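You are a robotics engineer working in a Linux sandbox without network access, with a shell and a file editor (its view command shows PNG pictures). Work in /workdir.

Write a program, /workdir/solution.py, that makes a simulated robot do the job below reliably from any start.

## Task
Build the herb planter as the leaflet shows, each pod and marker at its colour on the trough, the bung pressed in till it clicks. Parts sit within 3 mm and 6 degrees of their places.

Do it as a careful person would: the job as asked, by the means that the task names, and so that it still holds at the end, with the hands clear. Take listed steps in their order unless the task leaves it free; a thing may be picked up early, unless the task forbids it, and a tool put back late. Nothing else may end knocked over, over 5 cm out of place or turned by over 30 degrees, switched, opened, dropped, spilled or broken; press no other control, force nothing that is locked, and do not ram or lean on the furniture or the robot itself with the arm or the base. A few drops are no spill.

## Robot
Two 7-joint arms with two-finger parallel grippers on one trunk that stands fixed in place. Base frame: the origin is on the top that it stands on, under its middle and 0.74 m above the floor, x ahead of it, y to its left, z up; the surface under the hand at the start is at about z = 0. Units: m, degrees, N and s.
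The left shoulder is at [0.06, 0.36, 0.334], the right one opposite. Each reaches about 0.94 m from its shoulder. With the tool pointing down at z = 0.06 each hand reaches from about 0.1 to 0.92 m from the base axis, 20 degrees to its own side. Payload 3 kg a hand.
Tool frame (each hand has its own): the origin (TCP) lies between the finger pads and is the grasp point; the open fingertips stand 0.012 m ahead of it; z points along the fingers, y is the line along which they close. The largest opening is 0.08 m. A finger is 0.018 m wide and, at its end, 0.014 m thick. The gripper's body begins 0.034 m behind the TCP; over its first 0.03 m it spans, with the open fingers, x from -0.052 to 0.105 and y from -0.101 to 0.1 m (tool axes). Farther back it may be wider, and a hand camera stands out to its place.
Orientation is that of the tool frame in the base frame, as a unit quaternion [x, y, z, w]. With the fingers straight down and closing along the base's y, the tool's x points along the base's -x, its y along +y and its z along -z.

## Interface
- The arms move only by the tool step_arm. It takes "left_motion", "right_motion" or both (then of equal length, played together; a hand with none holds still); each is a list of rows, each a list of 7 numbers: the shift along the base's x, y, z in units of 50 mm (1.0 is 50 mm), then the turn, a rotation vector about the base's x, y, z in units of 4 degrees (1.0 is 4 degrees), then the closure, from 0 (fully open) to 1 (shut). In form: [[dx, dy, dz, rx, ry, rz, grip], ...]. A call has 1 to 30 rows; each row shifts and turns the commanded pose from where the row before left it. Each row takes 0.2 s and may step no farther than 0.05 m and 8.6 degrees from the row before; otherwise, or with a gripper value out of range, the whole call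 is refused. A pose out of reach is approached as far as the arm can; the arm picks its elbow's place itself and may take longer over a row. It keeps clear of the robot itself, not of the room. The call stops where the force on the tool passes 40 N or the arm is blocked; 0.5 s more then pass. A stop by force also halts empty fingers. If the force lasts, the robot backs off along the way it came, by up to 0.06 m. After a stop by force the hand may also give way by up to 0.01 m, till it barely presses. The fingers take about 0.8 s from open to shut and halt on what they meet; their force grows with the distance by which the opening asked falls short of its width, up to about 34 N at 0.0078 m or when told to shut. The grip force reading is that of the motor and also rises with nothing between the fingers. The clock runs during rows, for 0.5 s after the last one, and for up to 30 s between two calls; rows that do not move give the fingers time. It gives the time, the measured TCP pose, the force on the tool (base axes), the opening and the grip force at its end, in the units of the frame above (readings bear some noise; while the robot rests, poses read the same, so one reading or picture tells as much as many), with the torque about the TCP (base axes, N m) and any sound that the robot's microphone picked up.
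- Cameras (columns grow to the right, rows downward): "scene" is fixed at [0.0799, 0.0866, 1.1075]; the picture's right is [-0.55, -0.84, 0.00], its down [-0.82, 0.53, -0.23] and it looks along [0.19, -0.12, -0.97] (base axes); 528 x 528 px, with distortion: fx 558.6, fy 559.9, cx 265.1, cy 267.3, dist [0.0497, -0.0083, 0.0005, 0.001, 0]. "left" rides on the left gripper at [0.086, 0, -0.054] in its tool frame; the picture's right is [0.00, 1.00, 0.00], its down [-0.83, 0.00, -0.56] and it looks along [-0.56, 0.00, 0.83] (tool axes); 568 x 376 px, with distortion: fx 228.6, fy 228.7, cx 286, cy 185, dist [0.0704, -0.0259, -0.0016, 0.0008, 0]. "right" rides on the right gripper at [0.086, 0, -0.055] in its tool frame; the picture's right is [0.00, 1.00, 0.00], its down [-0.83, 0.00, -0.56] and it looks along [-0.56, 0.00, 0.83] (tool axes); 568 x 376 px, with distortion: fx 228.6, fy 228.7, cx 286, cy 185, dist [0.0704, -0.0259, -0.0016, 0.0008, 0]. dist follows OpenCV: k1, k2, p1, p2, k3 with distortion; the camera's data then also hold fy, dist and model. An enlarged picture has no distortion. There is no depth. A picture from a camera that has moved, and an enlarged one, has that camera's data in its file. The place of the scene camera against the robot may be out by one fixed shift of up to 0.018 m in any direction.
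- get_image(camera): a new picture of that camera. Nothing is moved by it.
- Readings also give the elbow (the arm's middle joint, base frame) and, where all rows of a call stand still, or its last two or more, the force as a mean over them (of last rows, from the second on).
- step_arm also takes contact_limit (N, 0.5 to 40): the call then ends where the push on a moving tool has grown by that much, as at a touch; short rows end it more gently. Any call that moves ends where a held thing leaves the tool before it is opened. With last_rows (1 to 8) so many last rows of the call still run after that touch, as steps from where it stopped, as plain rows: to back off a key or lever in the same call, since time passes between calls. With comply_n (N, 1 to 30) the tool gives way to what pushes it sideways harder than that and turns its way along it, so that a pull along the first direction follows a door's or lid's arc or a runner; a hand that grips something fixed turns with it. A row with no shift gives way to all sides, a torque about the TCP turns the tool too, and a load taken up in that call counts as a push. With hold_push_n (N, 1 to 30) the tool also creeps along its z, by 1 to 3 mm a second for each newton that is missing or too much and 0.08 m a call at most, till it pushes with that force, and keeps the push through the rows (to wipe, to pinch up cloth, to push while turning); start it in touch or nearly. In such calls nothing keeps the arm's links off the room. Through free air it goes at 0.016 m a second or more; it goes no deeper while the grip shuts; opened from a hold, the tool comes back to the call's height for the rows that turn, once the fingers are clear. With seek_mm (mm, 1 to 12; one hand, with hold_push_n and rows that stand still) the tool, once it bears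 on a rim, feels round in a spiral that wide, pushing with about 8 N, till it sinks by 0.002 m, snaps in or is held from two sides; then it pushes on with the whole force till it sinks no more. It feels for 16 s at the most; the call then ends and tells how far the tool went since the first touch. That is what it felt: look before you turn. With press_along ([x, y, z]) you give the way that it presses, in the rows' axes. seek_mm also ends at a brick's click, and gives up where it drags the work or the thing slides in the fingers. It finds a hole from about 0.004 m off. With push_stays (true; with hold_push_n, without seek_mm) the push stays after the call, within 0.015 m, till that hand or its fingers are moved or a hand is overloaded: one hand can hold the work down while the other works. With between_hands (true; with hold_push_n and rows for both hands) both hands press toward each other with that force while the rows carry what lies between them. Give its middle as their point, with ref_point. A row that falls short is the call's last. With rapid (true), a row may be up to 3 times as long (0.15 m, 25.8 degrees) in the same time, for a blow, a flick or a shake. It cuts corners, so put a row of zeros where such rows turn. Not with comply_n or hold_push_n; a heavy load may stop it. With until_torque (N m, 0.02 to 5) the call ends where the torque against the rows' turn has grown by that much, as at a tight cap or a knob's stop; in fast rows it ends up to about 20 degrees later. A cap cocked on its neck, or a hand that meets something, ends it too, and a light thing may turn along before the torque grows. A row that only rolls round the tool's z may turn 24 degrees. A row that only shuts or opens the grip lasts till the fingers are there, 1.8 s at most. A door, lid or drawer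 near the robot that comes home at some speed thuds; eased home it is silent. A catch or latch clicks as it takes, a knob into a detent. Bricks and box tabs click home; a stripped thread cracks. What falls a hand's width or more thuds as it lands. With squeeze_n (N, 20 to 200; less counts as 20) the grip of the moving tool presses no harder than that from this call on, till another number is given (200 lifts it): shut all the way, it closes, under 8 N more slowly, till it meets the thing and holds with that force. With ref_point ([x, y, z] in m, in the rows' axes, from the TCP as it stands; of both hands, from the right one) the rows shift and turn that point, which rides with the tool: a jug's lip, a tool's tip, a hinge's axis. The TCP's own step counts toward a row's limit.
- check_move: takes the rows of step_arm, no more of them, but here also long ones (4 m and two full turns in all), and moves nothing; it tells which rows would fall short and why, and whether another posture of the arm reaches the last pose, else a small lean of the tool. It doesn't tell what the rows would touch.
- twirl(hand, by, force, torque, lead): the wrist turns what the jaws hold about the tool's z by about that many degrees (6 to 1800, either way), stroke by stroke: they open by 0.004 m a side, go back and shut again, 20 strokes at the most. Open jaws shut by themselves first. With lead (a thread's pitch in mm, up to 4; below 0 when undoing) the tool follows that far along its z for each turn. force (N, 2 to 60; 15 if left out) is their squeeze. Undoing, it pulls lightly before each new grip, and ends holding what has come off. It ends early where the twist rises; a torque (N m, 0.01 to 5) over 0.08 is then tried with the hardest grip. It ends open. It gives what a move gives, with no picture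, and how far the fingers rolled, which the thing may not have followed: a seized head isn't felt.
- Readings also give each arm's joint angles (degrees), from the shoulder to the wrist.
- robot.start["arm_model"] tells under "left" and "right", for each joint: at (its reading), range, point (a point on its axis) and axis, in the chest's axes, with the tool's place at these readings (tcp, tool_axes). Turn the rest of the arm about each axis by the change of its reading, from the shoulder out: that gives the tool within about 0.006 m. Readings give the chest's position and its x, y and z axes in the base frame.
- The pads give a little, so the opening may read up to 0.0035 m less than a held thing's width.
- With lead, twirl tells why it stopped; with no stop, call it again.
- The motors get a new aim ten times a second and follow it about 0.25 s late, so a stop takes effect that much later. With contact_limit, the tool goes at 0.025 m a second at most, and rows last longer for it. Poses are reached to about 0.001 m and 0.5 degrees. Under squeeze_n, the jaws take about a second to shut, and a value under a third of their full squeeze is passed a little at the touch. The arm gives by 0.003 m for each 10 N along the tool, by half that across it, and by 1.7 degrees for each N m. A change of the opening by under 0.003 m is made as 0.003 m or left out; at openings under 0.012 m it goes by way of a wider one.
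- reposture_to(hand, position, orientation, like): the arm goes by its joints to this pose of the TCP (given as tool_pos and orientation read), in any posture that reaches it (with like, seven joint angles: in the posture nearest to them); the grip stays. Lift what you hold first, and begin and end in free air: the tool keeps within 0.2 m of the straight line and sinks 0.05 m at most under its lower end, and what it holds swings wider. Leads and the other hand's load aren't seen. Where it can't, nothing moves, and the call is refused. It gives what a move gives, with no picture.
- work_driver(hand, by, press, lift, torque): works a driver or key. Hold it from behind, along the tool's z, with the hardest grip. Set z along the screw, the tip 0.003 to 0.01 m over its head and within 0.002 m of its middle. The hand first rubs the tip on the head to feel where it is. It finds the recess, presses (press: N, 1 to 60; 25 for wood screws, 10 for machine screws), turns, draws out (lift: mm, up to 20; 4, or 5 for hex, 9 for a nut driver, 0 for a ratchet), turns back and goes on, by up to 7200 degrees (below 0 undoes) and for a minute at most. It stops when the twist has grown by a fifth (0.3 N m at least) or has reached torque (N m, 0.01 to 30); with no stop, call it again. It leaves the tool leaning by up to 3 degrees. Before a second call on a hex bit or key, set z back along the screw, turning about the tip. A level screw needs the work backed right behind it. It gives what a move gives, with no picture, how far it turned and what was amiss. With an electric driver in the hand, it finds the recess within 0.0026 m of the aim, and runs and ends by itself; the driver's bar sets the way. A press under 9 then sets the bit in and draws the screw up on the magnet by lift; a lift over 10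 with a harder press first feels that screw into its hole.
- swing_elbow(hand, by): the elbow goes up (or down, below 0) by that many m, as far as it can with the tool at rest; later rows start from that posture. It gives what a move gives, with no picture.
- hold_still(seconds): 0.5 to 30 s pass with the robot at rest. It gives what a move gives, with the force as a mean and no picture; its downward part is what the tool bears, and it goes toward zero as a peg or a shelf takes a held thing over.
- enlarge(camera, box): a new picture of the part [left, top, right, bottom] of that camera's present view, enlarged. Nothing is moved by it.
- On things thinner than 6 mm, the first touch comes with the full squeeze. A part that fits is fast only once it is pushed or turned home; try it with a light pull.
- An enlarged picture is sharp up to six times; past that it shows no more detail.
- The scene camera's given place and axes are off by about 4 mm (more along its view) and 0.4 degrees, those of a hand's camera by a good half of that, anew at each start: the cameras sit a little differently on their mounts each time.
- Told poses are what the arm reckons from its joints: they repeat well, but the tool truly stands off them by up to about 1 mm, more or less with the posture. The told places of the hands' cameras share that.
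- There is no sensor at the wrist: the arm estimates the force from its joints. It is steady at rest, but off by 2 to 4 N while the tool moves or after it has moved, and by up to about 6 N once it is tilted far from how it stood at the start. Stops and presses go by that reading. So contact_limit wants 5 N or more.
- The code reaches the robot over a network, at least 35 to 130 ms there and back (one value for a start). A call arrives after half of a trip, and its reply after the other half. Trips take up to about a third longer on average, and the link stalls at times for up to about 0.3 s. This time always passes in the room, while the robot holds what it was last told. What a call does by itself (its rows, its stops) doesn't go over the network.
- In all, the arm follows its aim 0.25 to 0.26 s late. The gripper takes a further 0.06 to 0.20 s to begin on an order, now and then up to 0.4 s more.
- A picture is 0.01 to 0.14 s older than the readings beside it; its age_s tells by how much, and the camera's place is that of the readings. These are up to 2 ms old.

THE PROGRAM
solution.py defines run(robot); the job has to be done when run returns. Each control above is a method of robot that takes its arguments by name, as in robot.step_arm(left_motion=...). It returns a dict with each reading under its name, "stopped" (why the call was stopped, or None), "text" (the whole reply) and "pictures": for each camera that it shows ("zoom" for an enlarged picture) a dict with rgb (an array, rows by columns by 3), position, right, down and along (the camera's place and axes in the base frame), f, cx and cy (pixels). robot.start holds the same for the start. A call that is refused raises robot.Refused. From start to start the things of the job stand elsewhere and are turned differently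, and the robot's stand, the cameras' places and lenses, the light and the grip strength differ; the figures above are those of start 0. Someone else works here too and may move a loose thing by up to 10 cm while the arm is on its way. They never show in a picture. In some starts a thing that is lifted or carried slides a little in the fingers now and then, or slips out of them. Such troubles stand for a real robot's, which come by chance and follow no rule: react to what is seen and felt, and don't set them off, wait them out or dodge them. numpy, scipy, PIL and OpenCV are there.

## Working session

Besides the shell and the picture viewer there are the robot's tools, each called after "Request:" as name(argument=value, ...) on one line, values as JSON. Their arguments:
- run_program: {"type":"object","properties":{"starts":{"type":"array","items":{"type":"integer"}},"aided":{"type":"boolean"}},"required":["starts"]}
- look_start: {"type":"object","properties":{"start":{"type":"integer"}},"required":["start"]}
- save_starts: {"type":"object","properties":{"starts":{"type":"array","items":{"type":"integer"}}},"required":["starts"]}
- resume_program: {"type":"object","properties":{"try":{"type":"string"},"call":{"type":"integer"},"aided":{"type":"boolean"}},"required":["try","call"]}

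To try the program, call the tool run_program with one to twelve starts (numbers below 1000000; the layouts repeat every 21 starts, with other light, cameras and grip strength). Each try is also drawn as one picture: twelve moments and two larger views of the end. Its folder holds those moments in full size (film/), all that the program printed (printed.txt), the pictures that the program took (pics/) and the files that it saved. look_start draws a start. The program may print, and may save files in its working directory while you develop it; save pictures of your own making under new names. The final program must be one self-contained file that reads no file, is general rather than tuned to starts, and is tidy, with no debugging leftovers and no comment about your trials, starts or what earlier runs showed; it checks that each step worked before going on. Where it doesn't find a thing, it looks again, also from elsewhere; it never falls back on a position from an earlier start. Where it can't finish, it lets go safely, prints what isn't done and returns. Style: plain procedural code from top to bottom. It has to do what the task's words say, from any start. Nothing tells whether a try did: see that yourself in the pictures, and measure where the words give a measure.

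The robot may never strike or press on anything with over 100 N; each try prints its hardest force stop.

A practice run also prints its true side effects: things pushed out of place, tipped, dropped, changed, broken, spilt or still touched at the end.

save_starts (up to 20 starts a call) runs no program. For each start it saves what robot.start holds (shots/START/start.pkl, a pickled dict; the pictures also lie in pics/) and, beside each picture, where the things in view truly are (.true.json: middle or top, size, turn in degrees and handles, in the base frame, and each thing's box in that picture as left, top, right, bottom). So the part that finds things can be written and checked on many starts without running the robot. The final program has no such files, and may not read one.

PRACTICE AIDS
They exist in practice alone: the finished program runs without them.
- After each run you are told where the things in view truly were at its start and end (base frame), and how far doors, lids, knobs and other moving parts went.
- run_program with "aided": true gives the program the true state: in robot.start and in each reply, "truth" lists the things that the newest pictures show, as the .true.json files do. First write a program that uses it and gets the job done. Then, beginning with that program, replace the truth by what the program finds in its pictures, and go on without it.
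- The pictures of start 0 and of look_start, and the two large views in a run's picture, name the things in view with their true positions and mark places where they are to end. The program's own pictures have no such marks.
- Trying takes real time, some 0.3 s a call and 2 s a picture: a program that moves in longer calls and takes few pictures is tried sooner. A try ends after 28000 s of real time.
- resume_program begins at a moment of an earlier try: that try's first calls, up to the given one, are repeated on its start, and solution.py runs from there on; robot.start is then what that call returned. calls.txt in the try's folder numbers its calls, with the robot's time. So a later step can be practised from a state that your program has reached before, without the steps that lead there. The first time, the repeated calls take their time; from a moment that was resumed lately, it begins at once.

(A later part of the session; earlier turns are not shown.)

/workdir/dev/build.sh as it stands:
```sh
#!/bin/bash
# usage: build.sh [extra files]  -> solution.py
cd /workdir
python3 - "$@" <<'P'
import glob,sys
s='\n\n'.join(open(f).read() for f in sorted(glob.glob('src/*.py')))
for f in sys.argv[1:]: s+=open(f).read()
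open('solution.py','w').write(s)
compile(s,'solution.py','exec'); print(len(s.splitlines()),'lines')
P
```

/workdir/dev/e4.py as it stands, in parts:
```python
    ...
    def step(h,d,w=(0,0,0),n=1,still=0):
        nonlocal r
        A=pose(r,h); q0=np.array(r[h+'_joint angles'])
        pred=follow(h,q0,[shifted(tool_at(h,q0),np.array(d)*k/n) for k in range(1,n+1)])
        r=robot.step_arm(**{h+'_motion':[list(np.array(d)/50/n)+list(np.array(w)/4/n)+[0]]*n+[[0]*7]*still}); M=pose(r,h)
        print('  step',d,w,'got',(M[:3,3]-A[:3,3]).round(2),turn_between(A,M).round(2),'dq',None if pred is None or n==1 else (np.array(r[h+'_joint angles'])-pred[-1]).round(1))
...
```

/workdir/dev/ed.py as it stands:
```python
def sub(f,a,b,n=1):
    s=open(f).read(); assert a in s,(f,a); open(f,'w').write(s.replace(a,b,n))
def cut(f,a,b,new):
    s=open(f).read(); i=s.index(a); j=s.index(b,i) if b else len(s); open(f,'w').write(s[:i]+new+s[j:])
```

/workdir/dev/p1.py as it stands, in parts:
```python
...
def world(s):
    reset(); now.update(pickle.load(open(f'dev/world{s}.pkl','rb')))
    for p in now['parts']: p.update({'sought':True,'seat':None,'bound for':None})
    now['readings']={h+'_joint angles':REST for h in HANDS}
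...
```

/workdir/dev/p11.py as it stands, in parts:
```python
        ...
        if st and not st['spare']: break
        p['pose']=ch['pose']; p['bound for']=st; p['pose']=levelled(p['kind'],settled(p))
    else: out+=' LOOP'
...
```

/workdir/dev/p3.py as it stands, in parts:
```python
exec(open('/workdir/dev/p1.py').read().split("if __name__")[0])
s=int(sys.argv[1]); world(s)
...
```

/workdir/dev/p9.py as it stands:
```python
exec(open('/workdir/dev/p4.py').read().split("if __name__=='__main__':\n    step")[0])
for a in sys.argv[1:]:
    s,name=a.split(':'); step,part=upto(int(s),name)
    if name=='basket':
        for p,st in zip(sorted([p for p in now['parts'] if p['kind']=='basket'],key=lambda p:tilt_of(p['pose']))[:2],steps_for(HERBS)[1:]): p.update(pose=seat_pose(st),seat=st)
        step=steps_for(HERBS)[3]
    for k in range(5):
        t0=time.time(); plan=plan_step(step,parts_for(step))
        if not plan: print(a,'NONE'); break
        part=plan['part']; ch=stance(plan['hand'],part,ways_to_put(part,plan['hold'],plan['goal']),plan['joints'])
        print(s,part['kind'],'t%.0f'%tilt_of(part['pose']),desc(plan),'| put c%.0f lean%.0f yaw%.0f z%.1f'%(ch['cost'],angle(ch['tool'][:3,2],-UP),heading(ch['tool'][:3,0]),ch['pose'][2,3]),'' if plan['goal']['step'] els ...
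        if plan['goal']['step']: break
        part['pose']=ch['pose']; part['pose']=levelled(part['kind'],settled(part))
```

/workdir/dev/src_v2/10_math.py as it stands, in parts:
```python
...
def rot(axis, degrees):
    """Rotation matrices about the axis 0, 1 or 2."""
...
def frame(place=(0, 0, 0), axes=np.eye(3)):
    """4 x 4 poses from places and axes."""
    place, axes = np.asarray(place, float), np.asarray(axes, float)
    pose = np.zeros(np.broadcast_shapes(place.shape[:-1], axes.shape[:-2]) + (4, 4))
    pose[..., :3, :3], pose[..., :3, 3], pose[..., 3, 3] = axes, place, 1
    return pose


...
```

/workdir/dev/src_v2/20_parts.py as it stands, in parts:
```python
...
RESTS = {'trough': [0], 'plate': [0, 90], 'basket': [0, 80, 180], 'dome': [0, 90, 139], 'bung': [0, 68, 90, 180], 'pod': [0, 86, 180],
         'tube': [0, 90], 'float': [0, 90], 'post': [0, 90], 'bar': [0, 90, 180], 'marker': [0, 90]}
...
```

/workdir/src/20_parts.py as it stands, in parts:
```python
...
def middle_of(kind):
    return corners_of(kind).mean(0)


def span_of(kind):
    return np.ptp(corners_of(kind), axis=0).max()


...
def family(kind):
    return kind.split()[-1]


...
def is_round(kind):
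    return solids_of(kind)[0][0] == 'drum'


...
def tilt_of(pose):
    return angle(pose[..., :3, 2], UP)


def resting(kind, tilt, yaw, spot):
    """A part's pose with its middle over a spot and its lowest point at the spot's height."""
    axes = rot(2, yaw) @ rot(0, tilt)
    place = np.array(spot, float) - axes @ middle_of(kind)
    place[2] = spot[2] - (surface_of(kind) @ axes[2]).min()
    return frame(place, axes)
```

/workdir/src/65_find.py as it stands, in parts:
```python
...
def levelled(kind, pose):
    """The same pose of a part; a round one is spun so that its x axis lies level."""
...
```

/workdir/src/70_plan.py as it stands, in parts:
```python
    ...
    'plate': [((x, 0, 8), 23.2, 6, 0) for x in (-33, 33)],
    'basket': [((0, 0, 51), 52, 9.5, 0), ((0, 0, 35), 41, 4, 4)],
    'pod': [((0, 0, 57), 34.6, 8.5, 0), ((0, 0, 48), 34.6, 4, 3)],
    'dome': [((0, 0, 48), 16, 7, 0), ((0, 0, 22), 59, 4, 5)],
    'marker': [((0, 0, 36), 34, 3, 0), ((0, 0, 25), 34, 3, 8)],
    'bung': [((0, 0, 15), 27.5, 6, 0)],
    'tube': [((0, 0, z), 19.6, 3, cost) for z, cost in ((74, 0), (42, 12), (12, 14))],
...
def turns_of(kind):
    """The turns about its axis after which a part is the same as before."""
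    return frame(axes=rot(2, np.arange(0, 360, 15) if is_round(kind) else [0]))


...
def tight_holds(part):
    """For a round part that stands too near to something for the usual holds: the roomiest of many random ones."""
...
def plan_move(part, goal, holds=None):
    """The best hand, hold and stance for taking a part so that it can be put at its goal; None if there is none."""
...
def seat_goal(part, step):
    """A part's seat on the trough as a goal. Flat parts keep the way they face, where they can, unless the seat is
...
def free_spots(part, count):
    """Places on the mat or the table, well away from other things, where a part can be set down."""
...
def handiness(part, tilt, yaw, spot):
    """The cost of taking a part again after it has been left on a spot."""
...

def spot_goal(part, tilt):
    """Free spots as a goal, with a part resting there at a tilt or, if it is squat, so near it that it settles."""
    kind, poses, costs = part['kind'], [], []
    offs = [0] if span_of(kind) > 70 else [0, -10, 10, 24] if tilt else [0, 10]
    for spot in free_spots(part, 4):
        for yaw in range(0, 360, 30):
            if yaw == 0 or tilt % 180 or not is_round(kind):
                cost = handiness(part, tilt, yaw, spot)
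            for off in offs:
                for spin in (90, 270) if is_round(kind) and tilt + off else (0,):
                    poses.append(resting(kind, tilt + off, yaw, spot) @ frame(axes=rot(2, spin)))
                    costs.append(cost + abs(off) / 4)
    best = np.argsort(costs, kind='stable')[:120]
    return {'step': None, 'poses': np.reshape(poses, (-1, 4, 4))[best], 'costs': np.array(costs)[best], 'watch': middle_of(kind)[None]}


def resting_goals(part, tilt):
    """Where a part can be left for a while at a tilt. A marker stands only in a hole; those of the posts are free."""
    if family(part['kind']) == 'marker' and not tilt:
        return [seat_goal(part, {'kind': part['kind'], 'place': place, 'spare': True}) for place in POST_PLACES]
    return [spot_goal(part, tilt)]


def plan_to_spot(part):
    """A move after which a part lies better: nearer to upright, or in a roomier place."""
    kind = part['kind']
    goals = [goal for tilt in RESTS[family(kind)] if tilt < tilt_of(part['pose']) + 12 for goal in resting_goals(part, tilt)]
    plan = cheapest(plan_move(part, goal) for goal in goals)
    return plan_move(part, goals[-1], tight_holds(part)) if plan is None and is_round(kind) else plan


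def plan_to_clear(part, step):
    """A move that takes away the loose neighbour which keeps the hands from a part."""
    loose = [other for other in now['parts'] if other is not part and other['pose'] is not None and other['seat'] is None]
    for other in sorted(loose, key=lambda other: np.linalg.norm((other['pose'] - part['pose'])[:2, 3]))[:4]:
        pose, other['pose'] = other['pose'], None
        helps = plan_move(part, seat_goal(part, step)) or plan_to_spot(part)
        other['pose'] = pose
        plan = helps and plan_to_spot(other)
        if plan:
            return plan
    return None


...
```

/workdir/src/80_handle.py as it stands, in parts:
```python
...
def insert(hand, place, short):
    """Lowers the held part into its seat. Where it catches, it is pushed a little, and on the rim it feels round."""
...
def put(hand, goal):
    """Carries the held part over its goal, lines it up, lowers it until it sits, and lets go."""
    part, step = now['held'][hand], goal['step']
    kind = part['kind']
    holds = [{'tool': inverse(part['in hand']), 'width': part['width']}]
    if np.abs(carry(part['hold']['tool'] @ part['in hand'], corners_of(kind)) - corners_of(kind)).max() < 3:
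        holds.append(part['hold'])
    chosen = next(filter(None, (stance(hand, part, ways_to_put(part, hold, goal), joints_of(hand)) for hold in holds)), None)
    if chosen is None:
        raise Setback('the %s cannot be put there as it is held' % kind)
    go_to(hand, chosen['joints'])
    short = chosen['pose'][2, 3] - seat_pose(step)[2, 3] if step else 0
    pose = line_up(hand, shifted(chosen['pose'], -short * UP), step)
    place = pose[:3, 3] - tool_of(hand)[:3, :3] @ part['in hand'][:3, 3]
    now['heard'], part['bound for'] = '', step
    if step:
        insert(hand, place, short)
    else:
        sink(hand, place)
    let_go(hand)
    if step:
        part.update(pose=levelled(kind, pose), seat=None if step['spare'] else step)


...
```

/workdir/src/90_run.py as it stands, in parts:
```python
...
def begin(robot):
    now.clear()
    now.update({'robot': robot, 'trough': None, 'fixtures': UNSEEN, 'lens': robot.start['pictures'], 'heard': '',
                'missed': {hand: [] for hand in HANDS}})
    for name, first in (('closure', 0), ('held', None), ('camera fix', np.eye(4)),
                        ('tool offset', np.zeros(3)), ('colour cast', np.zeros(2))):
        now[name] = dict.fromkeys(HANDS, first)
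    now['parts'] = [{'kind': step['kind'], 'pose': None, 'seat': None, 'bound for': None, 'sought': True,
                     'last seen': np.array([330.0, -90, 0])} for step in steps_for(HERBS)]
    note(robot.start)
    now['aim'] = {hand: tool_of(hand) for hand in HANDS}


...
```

```bash
cd /workdir && cat dev/pa.txt dev/pb.txt; ps aux | grep p11 | head -3 | cut -c1-150
```

```text
11 green marker t90 (-211,125) x459: [post l c7 l0/0 ->t0] [r c55 l23/23 ->t90] [r c37 l0/0 ->t90] [r c34 l0/10 ->t100] [r c36 l0/0 ->t90] LOOP 39s
11 green marker t90 (268,21) x366: [r c37 l0/0 ->t90] [r c33 l0/0 ->t90] [r c34 l0/10 ->t100] [r c35 l0/0 ->t90] [r c34 l0/0 ->t90] LOOP 29s
11 green marker t90 (288,-120) x250: [r c56 l38/28 ->t100] [r c37 l0/0 ->t90] [r c34 l0/0 ->t90] [r c33 l0/0 ->t90] [r c33 l0/0 ->t90] LOOP 37s
11 basket t180 (54,-109) x244: [l c47 l0/0 ->t180] [l c44 l0/0 ->t180] [l c44 l0/0 ->t180] [l c44 l0/0 ->t180] [l c44 l0/0 ->t180] LOOP 73s
11 basket t80 (-182,-168) x192: [yellow pod l c8 l0/0 ->t0] [l c55 l18/10 ->t80] [r c25 l35/45] 35s
11 basket t180 (183,-125) x233: [l c51 l0/0 ->t180] [l c44 l0/0 ->t180] [l c44 l0/0 ->t180] [l c44 l0/0 ->t180] [l c44 l0/0 ->t180] LOOP 62s
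11 green pod t84 (264,-74) x275: [r c31 l28/50 ->t10] [r c4 l0/0] 7s
11 green pod t180 (-275,-167) x174: NONE 327s
11 green pod t180 (207,62) x421: [r c59 l38/38 ->t180] [r c59 l38/38 ->t180] [r c59 l38/38 ->t180] [r c59 l38/38 ->t180] [r c59 l38/38 ->t180] LOOP 52s
11 dome t139 (155,-177) x166: [l c55 l27/23 ->t90] [r c20 l38/52] 21s
11 dome t139 (-263,105) x461: [r c49 l14/11 ->t139] [r c37 l3/3 ->t139] [r c37 l4/3 ->t139] [r c37 l4/3 ->t139] [r c36 l4/3 ->t139] LOOP 66s
11 dome t90 (-21,-173) x203: [l c39 l0/0 ->t90] [r c22 l38/52] 32s
11 bung t66 (11,-102) x251: NONE 43s
11 bung t180 (29,-180) x173: [l c43 l0/0 ->t180] [l c42 l0/0 ->t180] [l c42 l0/0 ->t180] [l c42 l0/0 ->t180] [l c42 l0/0 ->t180] LOOP 65s
11 bung t66 (-69,-137) x218: [l c29 l24/45] 2s
11 plate t90 (-151,-182) x170: NONE 0s
11 plate t90 (-226,-184) x166: NONE 0s
11 plate t90 (-140,-138) x203: NONE 0s
11 bar t180 (269,-44) x317: NONE 0s
11 bar t90 (-63,-189) x153: NONE 0s
11 bar t180 (267,-99) x262: NONE 0s
4 purple marker t90 (265,-16) x295: [r c48 l0/10 ->t100] [r c40 l30/60 ->hole] [l c11 l8/7] 11s
4 purple marker t90 (222,-5) x316: [r c47 l8/18 ->t100] [r c38 l30/60 ->hole] [l c11 l8/7] 12s
4 purple marker t90 (-90,-113) x196: NONE 20s
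4 basket t180 (49,-98) x208: [l c53 l7/7 ->t180] [l c54 l0/0 ->t180] [l c49 l0/0 ->t180] [l c49 l0/0 ->t180] [l c49 l0/0 ->t180] LOOP 45s
4 basket t180 (162,-125) x182: [l c53 l0/0 ->t180] [l c49 l0/0 ->t180] [l c49 l0/0 ->t180] [l c49 l0/0 ->t180] [l c49 l0/0 ->t180] LOOP 38s
4 basket t180 (192,-96) x212: [l c52 l0/0 ->t180] [l c49 l0/0 ->t180] [l c49 l0/0 ->t180] [l c49 l0/0 ->t180] [l c49 l0/0 ->t180] LOOP 35s
4 yellow pod t84 (283,-43) x264: [l c41 l24/50 ->t10] [l c9 l0/0] 10s
4 yellow pod t180 (-62,-85) x221: NONE 270s
4 yellow pod t180 (3,-165) x141: [r c59 l38/28 ->t170] [r c51 l45/45 ->t180] [r c51 l45/45 ->t180] [r c51 l45/45 ->t180] [r c51 l45/45 ->t180] LOOP 53s
4 dome t139 (244,86) x410: [r c49 l11/14 ->t149] [r c41 l27/23 ->t90] [r c22 l45/45] 27s
4 dome t139 (255,45) x338: [r c48 l29/13 ->t100] [r c20 l60/30] 13s
4 dome t90 (224,25) x359: [l c42 l0/0 ->t90] [r c20 l60/30] 17s
4 bung t180 (95,-161) x146: [l c51 l0/0 ->t180] [r c52 l8/8 ->t180] [r c49 l8/8 ->t180] [r c49 l8/8 ->t180] [r c49 l8/8 ->t180] LOOP 54s
4 bung t66 (299,-23) x288: [r c33 l21/45] 1s
4 bung t180 (279,-132) x175: NONE 56s
4 plate t90 (74,-135) x165: NONE 0s
4 plate t90 (-26,-175) x124: NONE 0s
4 plate t90 (105,-121) x179: NONE 0s
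4 bar t90 (132,-123) x178: NONE 0s
4 bar t180 (293,40) x348: NONE 0s
4 bar t90 (283,-113) x190: NONE 0s
agent     7123  0.0  0.0   4320  2668 ?        S    19:43   0:00 grep p11
```

```bash
cd /workdir && export OMP_NUM_THREADS=1 OPENBLAS_NUM_THREADS=1 && python3 - <<'P'
import sys; sys.path.insert(0,'dev')
from ed import *
cut('src/70_plan.py',"def plan_to_spot","def plan_to_clear",'''def plan_to_spot(part, thorough=True):
    """A move after which a part lies better: nearer to upright, or in a roomier place. The more often it has been
    shifted, the less another move is worth that leaves its tilt as it is."""
    kind, tilt_now, plans = part['kind'], tilt_of(part['pose']), []
    goals = [(tilt, goal) for tilt in RESTS[family(kind)] if tilt < tilt_now + 12 for goal in resting_goals(part, tilt)]
    for tilt, goal in goals:
        plans.append((tilt, plan_move(part, goal)))
    if thorough and is_round(kind) and not any(plan for _, plan in plans):
        plans.append((tilt, plan_move(part, goal, tight_holds(part))))
    plans = [(tilt, dict(plan, cost=plan['cost'] + 15 * part['shifts'] * (tilt > tilt_now - 12))) for tilt, plan in plans if plan]
    return min(plans, key=lambda entry: entry[1]['cost'] + entry[0] / 4)[1] if plans else None


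''')
sub('src/70_plan.py',"        helps = plan_move(part, seat_goal(part, step)) or plan_to_spot(part)\n","        helps = plan_move(part, seat_goal(part, step)) or plan_to_spot(part)\n")
sub('src/70_plan.py',"def plan_to_spot(part, thorough=True):","def plan_to_spot(part):")
sub('src/70_plan.py',"    if thorough and is_round(kind)","    if is_round(kind)")
sub('src/70_plan.py',"""    for tilt, goal in goals:
        plans.append((tilt, plan_move(part, goal)))
""","""    plans = [(tilt, plan_move(part, goal)) for tilt, goal in goals]
""")
sub('src/70_plan.py',"kind, tilt_now, plans = part['kind'], tilt_of(part['pose']), []","kind, tilt_now = part['kind'], tilt_of(part['pose'])")
sub('src/70_plan.py',"        plans.append((tilt, plan_move(part, goal, tight_holds(part))))","        plans = [(tilt, plan_move(part, goal, tight_holds(part))) for tilt, goal in goals[-1:]]")
sub('src/70_plan.py',"((0, 0, 35), 41, 4, 4)],","((0, 0, 35), 41, 4, 4), ((0, 0, 12), 36.5, 4, 12)],")
sub('src/70_plan.py',"((0, 0, 48), 34.6, 4, 3)],","((0, 0, 48), 34.6, 4, 3), ((0, 0, 14), 30, 4, 12)],")
sub('src/70_plan.py',"'bung': [((0, 0, 15), 27.5, 6, 0)],","'bung': [((0, 0, 15), 27.5, 6, 0), ((0, 0, 4), 21.2, 8, 10)],")
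sub('src/90_run.py',"'bound for': None, 'sought': True,","'bound for': None, 'sought': True, 'shifts': 0,")
sub('src/80_handle.py',"    if step:\n        part.update(pose=levelled(kind, pose), seat=None if step['spare'] else step)","    part['shifts'] += 1\n    if step:\n        part.update(pose=levelled(kind, pose), seat=None if step['spare'] else step)")
sub('dev/p1.py',"'bound for':None}","'bound for':None,'shifts':0}")
sub('dev/p11.py',"p['bound for']=st;","p['bound for']=st; p['shifts']+=1;")
P
(timeout 560 python3 dev/p11.py 11 3 "green marker" basket "green pod" dome bung > dev/pa.txt 2>&1 & timeout 560 python3 dev/p11.py 4 3 "purple marker" basket "yellow pod" dome bung > dev/pb.txt 2>&1; wait); cat dev/pa.txt dev/pb.txt
```

```text
11 green marker t90 (-211,125) x459: [post l c7 l0/0 ->t0] [r c55 l23/23 ->t90] [r c40 l30/60 ->hole] [l c15 l0/0] 30s
11 green marker t90 (268,21) x366: [r c37 l0/0 ->t90] [r c39 l38/52 ->hole] [l c12 l8/7] 13s
11 green marker t90 (288,-120) x250: [r c56 l38/28 ->t100] [r c39 l30/60 ->hole] [l c15 l0/0] 19s
11 basket t180 (54,-109) x244: [l c64 l52/24 ->t104] [r c28 l37/45] 20s
11 basket t80 (-182,-168) x192: [yellow pod l c8 l0/0 ->t0] [l c55 l18/10 ->t80] [r c25 l35/45] 60s
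11 basket t180 (183,-125) x233: [r c69 l45/31 ->t104] [r c29 l28/53] 14s
11 green pod t84 (264,-74) x275: [r c31 l28/50 ->t10] [r c4 l0/0] 9s
11 green pod t180 (-275,-167) x174: [r c66 l15/15 ->t180] [r c63 l45/27 ->t108] [r c29 l39/45] 46s
11 green pod t180 (207,62) x421: [r c60 l53/19 ->t108] [r c28 l32/52] 12s
11 dome t139 (155,-177) x166: [l c55 l27/23 ->t90] [r c20 l38/52] 23s
11 dome t139 (-263,105) x461: [r c56 l10/42 ->t100] [r c22 l38/52] 15s
11 dome t90 (-21,-173) x203: [l c39 l0/0 ->t90] [r c22 l38/52] 34s
11 bung t66 (11,-102) x251: NONE 43s
11 bung t180 (29,-180) x173: [l c43 l0/0 ->t180] [l c57 l0/0 ->t180] [l c72 l0/0 ->t180] [l c87 l0/0 ->t180] [l c102 l0/0 ->t180] LOOP 74s
11 bung t66 (-69,-137) x218: [l c29 l24/45] 2s
4 purple marker t90 (265,-16) x295: [r c48 l0/10 ->t100] [r c40 l30/60 ->hole] [l c11 l8/7] 12s
4 purple marker t90 (222,-5) x316: [r c47 l8/18 ->t100] [r c38 l30/60 ->hole] [l c11 l8/7] 13s
4 purple marker t90 (-90,-113) x196: NONE 22s
4 basket t180 (49,-98) x208: [l c62 l38/38 ->t104] [r c26 l28/52] 15s
4 basket t180 (162,-125) x182: [l c77 l45/31 ->t104] [r c26 l28/53] 18s
4 basket t180 (192,-96) x212: [l c75 l45/31 ->t104] [r c26 l28/53] 18s
4 yellow pod t84 (283,-43) x264: [l c41 l24/50 ->t10] [l c9 l0/0] 15s
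4 yellow pod t180 (-62,-85) x221: [r c77 l30/42 ->t108] [r c25 l32/52] 25s
4 yellow pod t180 (3,-165) x141: [l c65 l53/19 ->t108] [r c26 l39/45] 15s
4 dome t139 (244,86) x410: [r c51 l29/13 ->t100] [r c20 l60/30] 14s
4 dome t139 (255,45) x338: [r c48 l29/13 ->t100] [r c20 l60/30] 12s
4 dome t90 (224,25) x359: [l c42 l33/60] 16s
4 bung t180 (95,-161) x146: [l c51 l0/0 ->t180] [r c65 l60/30 ->t90] [r c21 l36/30] 27s
4 bung t66 (299,-23) x288: [r c33 l21/45] 1s
4 bung t180 (279,-132) x175: [r c72 l60/30 ->t90] [r c21 l36/30] 19s
```

```bash
cd /workdir && export OMP_NUM_THREADS=1 OPENBLAS_NUM_THREADS=1 && python3 - <<'P'
import sys; sys.path.insert(0,'dev')
from ed import *
cut('src/70_plan.py',"def spot_goal","def resting_goals",'''def spot_goal(part, tilt):
    """Free spots as a goal, with a part resting there at a tilt or, if it is squat, so near it that it settles."""
    kind, poses, costs = part['kind'], [], []
    offs = [0] if span_of(kind) > 70 else [0, -10, 10, 24] if tilt else [0, 10]
    yaws, options = range(0, 360, 30), []
    for spot in free_spots(part, 4):
        alike = is_round(kind) and tilt % 180 == 0 and handiness(part, tilt, 0, spot)
        options += [(alike or handiness(part, tilt, yaw, spot), yaw, spot) for yaw in yaws]
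    for cost, yaw, spot in sorted(options, key=lambda option: option[0])[:24]:
        for off in offs:
            for spin in (90, 270) if is_round(kind) and tilt + off else (0,):
                poses.append(resting(kind, tilt + off, yaw, spot) @ frame(axes=rot(2, spin)))
                costs.append(cost + abs(off) / 4)
    return {'step': None, 'poses': np.reshape(poses, (-1, 4, 4)), 'costs': np.array(costs), 'watch': middle_of(kind)[None]}


''')
sub('dev/p9.py',"part['pose']=ch['pose'];","part['pose']=ch['pose']; part['shifts']+=1; part['bound for']=plan['goal']['step'];")
sub('dev/p9.py',"if plan['goal']['step']: break","if plan['goal']['step'] and not plan['goal']['step']['spare']: break")
P
(timeout 560 python3 dev/p9.py 3:bung 4:bung 6:bung 8:bung 17:bung 4:"yellow marker" > dev/pa.txt 2>&1 & (timeout 260 python3 dev/p9.py 9:basket 9:"yellow pod" 12:"yellow pod" 14:"yellow pod"; timeout 300 python3 dev/p11.py 11 5 bung ) > dev/pb.txt 2>&1; wait); cat dev/pa.txt dev/pb.txt
```

```text
3 bung t180 r c66 lean30 yaw77 tau150 up100 | put c46 lean60 yaw90 z23.1 STAGE t90 [350. -60.  24.] 17.3s
3 bung t66 l c26 lean28 yaw90 tau38 up100 | put c14 lean37 yaw-104 z67.1  0.7s
4 bung t180 l c75 lean27 yaw73 tau153 up100 | put c48 lean21 yaw104 z33.7 STAGE t170 [341.   2.  32.] 50.0s
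4 bung t180 r c55 lean30 yaw-45 tau150 up85 | put c44 lean60 yaw90 z24.9 STAGE t90 [350.  -0.  24.] 11.1s
4 bung t66 l c28 lean28 yaw90 tau38 up85 | put c14 lean38 yaw-90 z66.1  0.8s
6 bung t0 l c62 lean17 yaw177 tau17 up98 | put c37 lean27 yaw-94 z11.6 STAGE t10 [282.  41.  12.] 13.6s
6 bung t0 r c13 lean7 yaw165 tau8 up100 | put c3 lean7 yaw-87 z64.4  1.9s
8 bung t86 l c36 lean4 yaw6 tau90 up100 | put c28 lean24 yaw150 z20.5 STAGE t66 [275. -28.  19.] 15.1s
8 bung t66 r c22 lean36 yaw150 tau30 up85 | put c14 lean30 yaw78 z67.0  0.7s
17 bung t62 r c55 lean40 yaw-179 tau90 up108 | put c22 lean24 yaw90 z20.1 STAGE t66 [289.  80.  19.] 28.1s
17 bung t66 r c21 lean28 yaw-90 tau38 up100 | put c14 lean38 yaw74 z66.7  1.1s
4 yellow marker t0 r c39 lean15 yaw1 tau15 up100 | put c16 lean15 yaw0 z56.3  14.0s
9 basket t78 r c63 lean44 yaw-165 tau120 up116 | put c30 lean30 yaw-90 z36.8 STAGE t90 [233.  60.  36.] 22.2s
9 basket t80 r c23 lean43 yaw-90 tau38 up100 | put c9 lean38 yaw-74 z35.2  1.0s
9 yellow pod t85 l c42 lean20 yaw2 tau105 up100 | put c31 lean11 yaw180 z21.5 STAGE t94 [ -40. -216.   22.] 21.3s
9 yellow pod t84 r c28 lean39 yaw180 tau45 up100 | put c17 lean45 yaw46 z39.2  1.6s
12 yellow pod t85 r c53 lean38 yaw171 tau120 up97 | put c31 lean26 yaw-30 z30.8 STAGE t94 [264.  53.  32.] 26.3s
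12 yellow pod t84 r c23 lean47 yaw150 tau38 up100 | put c12 lean37 yaw-15 z40.8  1.5s
14 yellow pod t85 l c45 lean20 yaw14 tau98 up97 | put c30 lean14 yaw180 z14.6 STAGE t84 [  40. -216.   13.] 22.5s
14 yellow pod t84 r c29 lean39 yaw180 tau45 up100 | put c15 lean45 yaw-44 z40.2  2.5s
11 bung t66 (256,-166) x188: [r c30 l51/15] 4s
11 bung t66 (54,-109) x253: [l c27 l14/53] 1s
11 bung t180 (-19,-95) x255: [l c65 l60/30 ->t90] [r c20 l36/30] 14s
11 bung t66 (-42,-139) x219: [l c25 l14/53] 3s
11 bung t180 (-169,-178) x167: [l c47 l0/0 ->t180] [l c57 l0/0 ->t180] [l c88 l60/30 ->t90] [l c28 l13/53] 52s
```

```bash
cd /workdir && dev/build.sh dev/tail.py && python3 -m pyflakes solution.py 2>/dev/null | head
```

```text
2168 lines
```

Request:
run_program(starts=[2,7,10,13,15,16,18,19,20])

```text
start 2: the program ran to its end; ended at 1041 s after 574 calls; force stops 1, the hardest at 40 N; side effects: none; picture: runs/030_start2/film.png
truly, at the start (base frame, m): herb planter trough middle [0.362, -0.133, 0.041], turned -91.0 degrees; pot plate middle [0.258, -0.112, 0.018], turned -96.0 degrees; pot basket middle [0.264, -0.366, 0.038], turned -91.0 degrees; seedling dome middle [0.265, -0.494, 0.037], turned 121.0 degrees; basil pod middle [0.35, 0.092, 0.042], turned -91.0 degrees; basil marker middle [0.316, 0.158, 0.034], turned -91.0 degrees; pot basket middle [0.356, -0.368, 0.038], turned -91.0 degrees; seedling dome middle [0.354, -0.463, 0.037], turned -91.0 degrees; thyme pod middle [0.456, 0.076, 0.042], turned -26.0 degrees; thyme marker middle [0.371, 0.157, 0.034], turned -91.0 degrees; pot basket middle [0.485, -0.365, 0.038], turned 149.0 degrees; seedling dome middle [0.447, -0.54, 0.033], turned 36.0 degrees; chives pod middle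 [0.223, 0.087, 0.042], turned 69.0 degrees; chives marker middle [0.261, 0.159, 0.034], turned -91.0 degrees; gauge tube middle [0.278, 0.224, 0.052], turned -91.0 degrees; level float middle [0.343, 0.223, 0.06], turned -91.0 degrees
truly, at the end (base frame, m): herb planter trough middle [0.362, -0.133, 0.041], turned -91.0 degrees; pot plate middle [0.37, -0.133, 0.074], turned -91.0 degrees; pot basket middle [0.369, -0.2, 0.063], turned -53.0 degrees; seedling dome middle [0.371, -0.133, 0.108], turned -163.0 degrees; basil pod middle [0.372, -0.067, 0.071], turned -88.0 degrees; basil marker middle [0.325, -0.066, 0.079], turned -91.0 degrees; pot basket middle [0.371, -0.133, 0.063], turned -38.0 degrees; seedling dome middle [0.354, -0.463, 0.037], turned -91.0 degrees; thyme pod middle [0.371, -0.133, 0.071], turned -56.0 degrees; thyme marker middle [0.324, -0.132, 0.079], turned -91.0 degrees; pot basket middle [0.371, -0.067, 0.063], turned 174.0 degrees; seedling dome middle [0.369, -0.199, 0.108], turned 133.0 degrees; chives pod middle [0.369, -0.199, 0.071], turned 17.0 degrees; chives marker middle [0.322, -0.198, 0.079], turned -92.0 degrees; gauge tube middle [0.277, 0.224, 0.052], turned -77.0 degrees; level float middle [0.343, 0.222, 0.06], turned -91.0 degrees
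Not done: tube, float, post, post, bar.

start 7: the program ran to its end; ended at 545 s after 259 calls; force stops 0; side effects: none; picture: runs/030_start7/film.png
truly, at the start (base frame, m): herb planter trough middle [0.362, -0.143, 0.041], turned -90.0 degrees; pot plate middle [0.221, -0.165, 0.018], turned 65.0 degrees; pot basket middle [0.289, -0.375, 0.038], turned -102.0 degrees; seedling dome middle [0.264, -0.526, 0.037], turned 123.0 degrees; basil pod middle [0.344, 0.082, 0.042], turned -90.0 degrees; basil marker middle [0.309, 0.147, 0.034], turned -90.0 degrees; pot basket middle [0.362, -0.378, 0.038], turned -90.0 degrees; seedling dome middle [0.37, -0.493, 0.037], turned 17.0 degrees; thyme pod middle [0.464, 0.086, 0.042], turned -157.0 degrees; thyme marker middle [0.364, 0.147, 0.034], turned -90.0 degrees; pot basket middle [0.493, -0.393, 0.038], turned 94.0 degrees; seedling dome middle [0.529, -0.495, 0.033], turned 140.0 degrees; chives pod middle [0.248, 0.01, 0.042], turned -27.0 degrees; chives marker middle [0.254, 0.147, 0.034], turned -90.0 degrees; gauge tube middle [0.269, 0.212, 0.052], turned -90.0 degrees; level float middle [0.334, 0.212, 0.06], turned -90.0 degrees
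truly, at the end (base frame, m): herb planter trough middle [0.362, -0.142, 0.041], turned -90.0 degrees; pot plate middle [0.37, -0.143, 0.074], turned 90.0 degrees; pot basket middle [0.297, -0.377, 0.038], turned -97.0 degrees; seedling dome middle [0.264, -0.526, 0.037], turned 123.0 degrees; basil pod middle [0.344, 0.082, 0.042], turned -90.0 degrees; basil marker middle [0.309, 0.147, 0.034], turned -90.0 degrees; pot basket middle [0.37, -0.143, 0.063], turned -42.0 degrees; seedling dome middle [0.37, -0.493, 0.037], turned 17.0 degrees; thyme pod middle [0.464, 0.086, 0.042], turned -157.0 degrees; thyme marker middle [0.364, 0.147, 0.034], turned -90.0 degrees; pot basket middle [0.436, -0.398, 0.038], turned -136.0 degrees; seedling dome middle [0.53, -0.495, 0.033], turned 140.0 degrees; chives pod middle [0.248, 0.01, 0.042], turned -27.0 degrees; chives marker middle [0.254, 0.147, 0.034], turned -90.0 degrees; gauge tube middle [0.269, 0.212, 0.052], turned -90.0 degrees; level float middle [0.334, 0.212, 0.06], turned -90.0 degrees
Not done: basket, green pod, purple pod, yellow pod, dome, dome, dome, green marker, purple marker, yellow marker, bung, tube, float, post, post, bar.

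start 10: the program ran to its end; ended at 889 s after 503 calls; force stops 1, the hardest at 40 N; side effects: none; picture: runs/030_start10/film.png
truly, at the start (base frame, m): herb planter trough middle [0.347, -0.116, 0.041], turned -90.0 degrees; pot plate middle [0.233, -0.117, 0.018], turned -90.0 degrees; pot basket middle [0.239, -0.363, 0.038], turned 128.0 degrees; seedling dome middle [0.227, -0.492, 0.037], turned 91.0 degrees; basil pod middle [0.284, 0.081, 0.042], turned 3.0 degrees; basil marker middle [0.291, 0.173, 0.034], turned -90.0 degrees; pot basket middle [0.348, -0.351, 0.038], turned -90.0 degrees; seedling dome middle [0.351, -0.483, 0.037], turned -179.0 degrees; thyme pod middle [0.456, 0.106, 0.042], turned -67.0 degrees; thyme marker middle [0.346, 0.174, 0.034], turned -90.0 degrees; pot basket middle [0.44, -0.35, 0.038], turned -90.0 degrees; seedling dome middle [0.45, -0.471, 0.037], turned 64.0 degrees; chives pod middle [0.201, 0.02, 0.042], turned 105.0 degrees; chives marker middle [0.236, 0.173, 0.034], turned -90.0 degrees; level float middle [0.316, 0.238, 0.06], turned -90.0 degrees; lamp post middle [0.416, 0.174, 0.095], turned -90.0 degrees
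truly, at the end (base frame, m): herb planter trough middle [0.346, -0.114, 0.041], turned -90.0 degrees; pot plate middle [0.354, -0.114, 0.074], turned -90.0 degrees; pot basket middle [0.353, -0.115, 0.063], turned 143.0 degrees; seedling dome middle [0.354, -0.18, 0.108], turned 40.0 degrees; basil pod middle [0.354, -0.049, 0.071], turned -20.0 degrees; basil marker middle [0.306, -0.048, 0.079], turned -90.0 degrees; pot basket middle [0.354, -0.18, 0.063], turned -131.0 degrees; seedling dome middle [0.354, -0.114, 0.108], turned -102.0 degrees; thyme pod middle [0.354, -0.114, 0.071], turned -95.0 degrees; thyme marker middle [0.307, -0.115, 0.079], turned -90.0 degrees; pot basket middle [0.353, -0.048, 0.063], turned -62.0 degrees; seedling dome middle [0.354, -0.048, 0.108], turned 153.0 degrees; chives pod middle [0.354, -0.18, 0.071], turned 63.0 degrees; chives marker middle [0.307, -0.181, 0.079], turned -90.0 degrees; gauge tube middle [0.316, -0.236, 0.06], turned 112.0 degrees; level float middle [0.316, -0.236, 0.068], turned -29.0 degrees
The planter is built.

start 13: the program ran to its end; ended at 919 s after 496 calls; force stops 1, the hardest at 42 N; side effects: none; picture: runs/030_start13/film.png
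truly, at the start (base frame, m): herb planter trough middle [0.355, -0.123, 0.041], turned -89.0 degrees; pot plate middle [0.241, -0.125, 0.018], turned -89.0 degrees; pot basket middle [0.267, -0.36, 0.038], turned -89.0 degrees; seedling dome middle [0.236, -0.446, 0.037], turned 128.0 degrees; basil pod middle [0.367, 0.11, 0.042], turned -114.0 degrees; basil marker middle [0.295, 0.166, 0.034], turned -89.0 degrees; pot basket middle [0.359, -0.358, 0.038], turned -89.0 degrees; seedling dome middle [0.358, -0.481, 0.037], turned 57.0 degrees; thyme pod middle [0.434, 0.127, 0.042], turned 77.0 degrees; thyme marker middle [0.35, 0.167, 0.034], turned -89.0 degrees; pot basket middle [0.468, -0.333, 0.038], turned 159.0 degrees; seedling dome middle [0.458, -0.508, 0.037], turned -66.0 degrees; chives pod middle [0.22, 0.045, 0.042], turned 150.0 degrees; chives marker middle [0.24, 0.165, 0.034], turned -89.0 degrees; gauge tube middle [0.254, 0.23, 0.052], turned -89.0 degrees; level float middle [0.319, 0.231, 0.06], turned -89.0 degrees
truly, at the end (base frame, m): herb planter trough middle [0.355, -0.123, 0.041], turned -89.0 degrees; pot plate middle [0.363, -0.123, 0.074], turned -89.0 degrees; pot basket middle [0.365, -0.189, 0.063], turned -39.0 degrees; seedling dome middle [0.365, -0.189, 0.108], turned 11.0 degrees; basil pod middle [0.362, -0.057, 0.071], turned -122.0 degrees; basil marker middle [0.315, -0.058, 0.079], turned -89.0 degrees; pot basket middle [0.364, -0.123, 0.063], turned -46.0 degrees; seedling dome middle [0.364, -0.122, 0.108], turned 116.0 degrees; thyme pod middle [0.363, -0.123, 0.071], turned 27.0 degrees; thyme marker middle [0.316, -0.124, 0.079], turned -89.0 degrees; pot basket middle [0.362, -0.057, 0.063], turned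 -170.0 degrees; seedling dome middle [0.362, -0.057, 0.108], turned -31.0 degrees; chives pod middle [0.366, -0.188, 0.071], turned -179.0 degrees; chives marker middle [0.318, -0.19, 0.079], turned -89.0 degrees; gauge tube middle [0.328, -0.244, 0.06], turned 123.0 degrees; level float middle [0.328, -0.244, 0.068], turned 49.0 degrees
The planter is built.

start 15: the program ran to its end; ended at 1072 s after 590 calls; force stops 1, the hardest at 42 N; side effects: none; picture: runs/030_start15/film.png
truly, at the start (base frame, m): herb planter trough middle [0.329, -0.171, 0.041], turned -92.0 degrees; pot plate middle [0.215, -0.166, 0.018], turned -92.0 degrees; pot basket middle [0.218, -0.421, 0.038], turned 64.0 degrees; seedling dome middle [0.231, -0.533, 0.037], turned 91.0 degrees; basil pod middle [0.32, 0.055, 0.042], turned -92.0 degrees; basil marker middle [0.287, 0.121, 0.034], turned -92.0 degrees; pot basket middle [0.344, -0.436, 0.038], turned -58.0 degrees; seedling dome middle [0.437, -0.475, 0.037], turned 111.0 degrees; thyme pod middle [0.458, 0.097, 0.042], turned 124.0 degrees; thyme marker middle [0.342, 0.119, 0.034], turned -92.0 degrees; pot basket middle [0.461, -0.394, 0.038], turned -88.0 degrees; seedling dome middle [0.459, -0.575, 0.032], turned 164.0 degrees; chives pod middle [0.204, 0.055, 0.042], turned -6.0 degrees; chives marker middle [0.232, 0.123, 0.034], turned -92.0 degrees; gauge tube middle [0.25, 0.188, 0.052], turned -92.0 degrees; level float middle [0.315, 0.185, 0.06], turned -92.0 degrees
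truly, at the end (base frame, m): herb planter trough middle [0.328, -0.169, 0.041], turned -92.0 degrees; pot plate middle [0.335, -0.17, 0.074], turned -92.0 degrees; pot basket middle [0.333, -0.236, 0.063], turned 147.0 degrees; seedling dome middle [0.333, -0.235, 0.108], turned 157.0 degrees; basil pod middle [0.339, -0.103, 0.071], turned -100.0 degrees; basil marker middle [0.291, -0.102, 0.079], turned -92.0 degrees; pot basket middle [0.335, -0.17, 0.063], turned -1.0 degrees; seedling dome middle [0.335, -0.17, 0.108], turned 152.0 degrees; thyme pod middle [0.336, -0.17, 0.071], turned -156.0 degrees; thyme marker middle [0.289, -0.168, 0.079], turned -92.0 degrees; pot basket middle [0.338, -0.104, 0.063], turned -64.0 degrees; seedling dome middle [0.338, -0.103, 0.108], turned 156.0 degrees; chives pod middle [0.334, -0.236, 0.071], turned -13.0 degrees; chives marker middle [0.286, -0.234, 0.079], turned -92.0 degrees; gauge tube middle [0.316, -0.292, 0.082], turned 88.0 degrees; level float middle [0.315, 0.185, 0.06], turned -92.0 degrees
Not done: tube, float, post, post, bar.

start 16: the program ran to its end; ended at 968 s after 538 calls; force stops 0; side effects: none; picture: runs/030_start16/film.png
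truly, at the start (base frame, m): herb planter trough middle [0.349, -0.144, 0.041], turned -94.0 degrees; pot plate middle [0.235, -0.137, 0.018], turned -94.0 degrees; pot basket middle [0.258, -0.358, 0.038], turned -78.0 degrees; seedling dome middle [0.21, -0.521, 0.037], turned -3.0 degrees; basil pod middle [0.346, 0.081, 0.042], turned -94.0 degrees; basil marker middle [0.315, 0.149, 0.034], turned -94.0 degrees; pot basket middle [0.333, -0.379, 0.038], turned -94.0 degrees; seedling dome middle [0.327, -0.474, 0.037], turned -94.0 degrees; thyme pod middle [0.464, 0.084, 0.042], turned 93.0 degrees; thyme marker middle [0.37, 0.145, 0.034], turned -94.0 degrees; pot basket middle [0.455, -0.405, 0.038], turned 170.0 degrees; seedling dome middle [0.441, -0.557, 0.033], turned -14.0 degrees; chives pod middle [0.219, 0.097, 0.042], turned 29.0 degrees; chives marker middle [0.26, 0.152, 0.034], turned -94.0 degrees; gauge tube middle [0.279, 0.216, 0.052], turned -94.0 degrees; level float middle [0.344, 0.212, 0.06], turned -94.0 degrees
truly, at the end (base frame, m): herb planter trough middle [0.349, -0.144, 0.041], turned -94.0 degrees; pot plate middle [0.357, -0.145, 0.074], turned -94.0 degrees; pot basket middle [0.357, -0.145, 0.063], turned -14.0 degrees; seedling dome middle [0.351, -0.211, 0.108], turned 75.0 degrees; basil pod middle [0.362, -0.078, 0.071], turned -105.0 degrees; basil marker middle [0.315, -0.075, 0.079], turned -94.0 degrees; pot basket middle [0.352, -0.211, 0.063], turned -61.0 degrees; seedling dome middle [0.357, -0.144, 0.108], turned -21.0 degrees; thyme pod middle [0.358, -0.144, 0.071], turned 59.0 degrees; thyme marker middle [0.311, -0.142, 0.079], turned -94.0 degrees; pot basket middle [0.362, -0.078, 0.063], turned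 -145.0 degrees; seedling dome middle [0.363, -0.078, 0.108], turned 45.0 degrees; chives pod middle [0.352, -0.211, 0.071], turned 19.0 degrees; chives marker middle [0.306, -0.207, 0.079], turned -94.0 degrees; gauge tube middle [0.279, 0.216, 0.052], turned -94.0 degrees; level float middle [0.344, 0.212, 0.06], turned -94.0 degrees
Not done: bung, tube, float, post, post, bar.

start 18: the program ran to its end; ended at 2400 s after 1103 calls; force stops 0; side effects: hp chives sign on the floor; picture: runs/030_start18/film.png
truly, at the start (base frame, m): herb planter trough middle [0.288, -0.087, 0.041], turned -88.0 degrees; pot plate middle [0.174, -0.09, 0.018], turned -88.0 degrees; pot basket middle [0.196, -0.314, 0.038], turned -35.0 degrees; seedling dome middle [0.169, -0.438, 0.037], turned 62.0 degrees; basil pod middle [0.263, 0.137, 0.042], turned -88.0 degrees; basil marker middle [0.227, 0.201, 0.034], turned -88.0 degrees; pot basket middle [0.294, -0.322, 0.038], turned -88.0 degrees; seedling dome middle [0.313, -0.445, 0.037], turned -90.0 degrees; thyme pod middle [0.421, 0.184, 0.042], turned -63.0 degrees; thyme marker middle [0.282, 0.203, 0.034], turned -88.0 degrees; pot basket middle [0.386, -0.319, 0.038], turned -88.0 degrees; seedling dome middle [0.402, -0.462, 0.037], turned -7.0 degrees; chives pod middle [0.189, 0.135, 0.042], turned -88.0 degrees; chives marker middle [0.172, 0.2, 0.034], turned -88.0 degrees; gauge tube middle [0.185, 0.265, 0.052], turned -88.0 degrees; level float middle [0.25, 0.267, 0.06], turned -88.0 degrees
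truly, at the end (base frame, m): herb planter trough middle [0.288, -0.087, 0.041], turned -88.0 degrees; pot plate middle [0.297, -0.087, 0.074], turned -88.0 degrees; pot basket middle [0.299, -0.153, 0.063], turned 12.0 degrees; seedling dome middle [0.299, -0.153, 0.108], turned 69.0 degrees; basil pod middle [0.294, -0.021, 0.071], turned -92.0 degrees; basil marker middle [0.247, -0.022, 0.079], turned -88.0 degrees; pot basket middle [0.297, -0.087, 0.063], turned -60.0 degrees; seedling dome middle [0.296, -0.087, 0.108], turned -29.0 degrees; thyme pod middle [0.296, -0.088, 0.071], turned -91.0 degrees; thyme marker middle [0.249, -0.088, 0.079], turned -88.0 degrees; pot basket middle [0.294, -0.021, 0.063], turned -30.0 degrees; seedling dome middle [0.295, -0.02, 0.108], turned 51.0 degrees; chives pod middle [0.298, -0.152, 0.071], turned -75.0 degrees; chives marker middle [0.459, -0.815, -0.738], turned 177.0 degrees; gauge tube middle [0.356, -0.364, 0.052], turned -63.0 degrees; level float middle [0.25, 0.267, 0.06], turned -88.0 degrees
Not done: yellow marker, bung, tube, float, post, post, bar.

start 19: the program ran to its end; ended at 1012 s after 558 calls; force stops 1, the hardest at 55 N; side effects: none; picture: runs/030_start19/film.png
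truly, at the start (base frame, m): herb planter trough middle [0.357, -0.135, 0.041], turned -88.0 degrees; pot plate middle [0.217, -0.12, 0.018], turned -67.0 degrees; pot basket middle [0.225, -0.384, 0.038], turned -89.0 degrees; basil pod middle [0.331, 0.089, 0.042], turned -88.0 degrees; basil marker middle [0.294, 0.153, 0.034], turned -88.0 degrees; pot basket middle [0.364, -0.37, 0.038], turned -88.0 degrees; thyme pod middle [0.441, 0.081, 0.042], turned 154.0 degrees; thyme marker middle [0.349, 0.155, 0.034], turned -88.0 degrees; pot basket middle [0.436, -0.343, 0.038], turned 3.0 degrees; seedling dome middle [0.459, -0.462, 0.037], turned -88.0 degrees; chives pod middle [0.217, 0.027, 0.042], turned -2.0 degrees; chives marker middle [0.239, 0.151, 0.034], turned -88.0 degrees; gauge tube middle [0.252, 0.216, 0.052], turned -88.0 degrees; level float middle [0.317, 0.219, 0.06], turned -88.0 degrees; lamp post middle [0.419, 0.157, 0.095], turned -88.0 degrees; lamp post middle [0.417, 0.222, 0.095], turned -88.0 degrees
truly, at the end (base frame, m): herb planter trough middle [0.353, -0.136, 0.041], turned -89.0 degrees; pot plate middle [0.361, -0.136, 0.074], turned -89.0 degrees; pot basket middle [0.362, -0.202, 0.063], turned -45.0 degrees; seedling dome middle [0.363, -0.201, 0.108], turned -119.0 degrees; basil pod middle [0.361, -0.069, 0.071], turned -84.0 degrees; basil marker middle [0.314, -0.07, 0.079], turned -89.0 degrees; pot basket middle [0.362, -0.136, 0.063], turned -43.0 degrees; seedling dome middle [0.362, -0.135, 0.108], turned -1.0 degrees; thyme pod middle [0.362, -0.135, 0.071], turned 148.0 degrees; thyme marker middle [0.315, -0.136, 0.079], turned -89.0 degrees; pot basket middle [0.361, -0.07, 0.063], turned 39.0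 degrees; seedling dome middle [0.361, -0.07, 0.108], turned -9.0 degrees; chives pod middle [0.363, -0.201, 0.071], turned 34.0 degrees; chives marker middle [0.315, -0.202, 0.079], turned -89.0 degrees; gauge tube middle [0.325, -0.257, 0.06], turned 1.0 degrees; level float middle [0.326, -0.257, 0.068], turned -51.0 degrees
The planter is built.

start 20: the program ran to its end; ended at 905 s after 508 calls; force stops 1, the hardest at 40 N; side effects: none; picture: runs/030_start20/film.png
truly, at the start (base frame, m): herb planter trough middle [0.36, -0.114, 0.041], turned -91.0 degrees; pot plate middle [0.203, -0.105, 0.017], turned -46.0 degrees; pot basket middle [0.228, -0.336, 0.038], turned 164.0 degrees; seedling dome middle [0.254, -0.516, 0.034], turned -22.0 degrees; basil pod middle [0.344, 0.111, 0.042], turned -91.0 degrees; basil marker middle [0.31, 0.176, 0.034], turned -91.0 degrees; pot basket middle [0.37, -0.334, 0.038], turned 37.0 degrees; seedling dome middle [0.36, -0.425, 0.037], turned 91.0 degrees; thyme pod middle [0.457, 0.092, 0.042], turned 156.0 degrees; thyme marker middle [0.365, 0.175, 0.034], turned -91.0 degrees; pot basket middle [0.474, -0.365, 0.038], turned -87.0 degrees; seedling dome middle [0.458, -0.481, 0.037], turned 25.0 degrees; chives pod middle [0.245, 0.051, 0.042], turned -158.0 degrees; chives marker middle [0.255, 0.177, 0.034], turned -91.0 degrees; gauge tube middle [0.27, 0.241, 0.052], turned -91.0 degrees; level float middle [0.335, 0.241, 0.06], turned -91.0 degrees
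truly, at the end (base frame, m): herb planter trough middle [0.36, -0.114, 0.041], turned -91.0 degrees; pot plate middle [0.368, -0.114, 0.074], turned -91.0 degrees; pot basket middle [0.367, -0.18, 0.063], turned -179.0 degrees; seedling dome middle [0.367, -0.179, 0.108], turned 97.0 degrees; basil pod middle [0.368, -0.047, 0.071], turned -105.0 degrees; basil marker middle [0.321, -0.047, 0.079], turned -91.0 degrees; pot basket middle [0.368, -0.114, 0.063], turned 130.0 degrees; seedling dome middle [0.368, -0.113, 0.108], turned 110.0 degrees; thyme pod middle [0.367, -0.113, 0.071], turned 124.0 degrees; thyme marker middle [0.321, -0.113, 0.079], turned -91.0 degrees; pot basket middle [0.369, -0.048, 0.063], turned -77.0 degrees; seedling dome middle [0.369, -0.047, 0.108], turned 73.0 degrees; chives pod middle [0.366, -0.179, 0.071], turned -155.0 degrees; chives marker middle [0.32, -0.179, 0.079], turned -91.0 degrees; gauge tube middle [0.329, -0.234, 0.06], turned 93.0 degrees; level float middle [0.329, -0.235, 0.068], turned -72.0 degrees
The planter is built.
```

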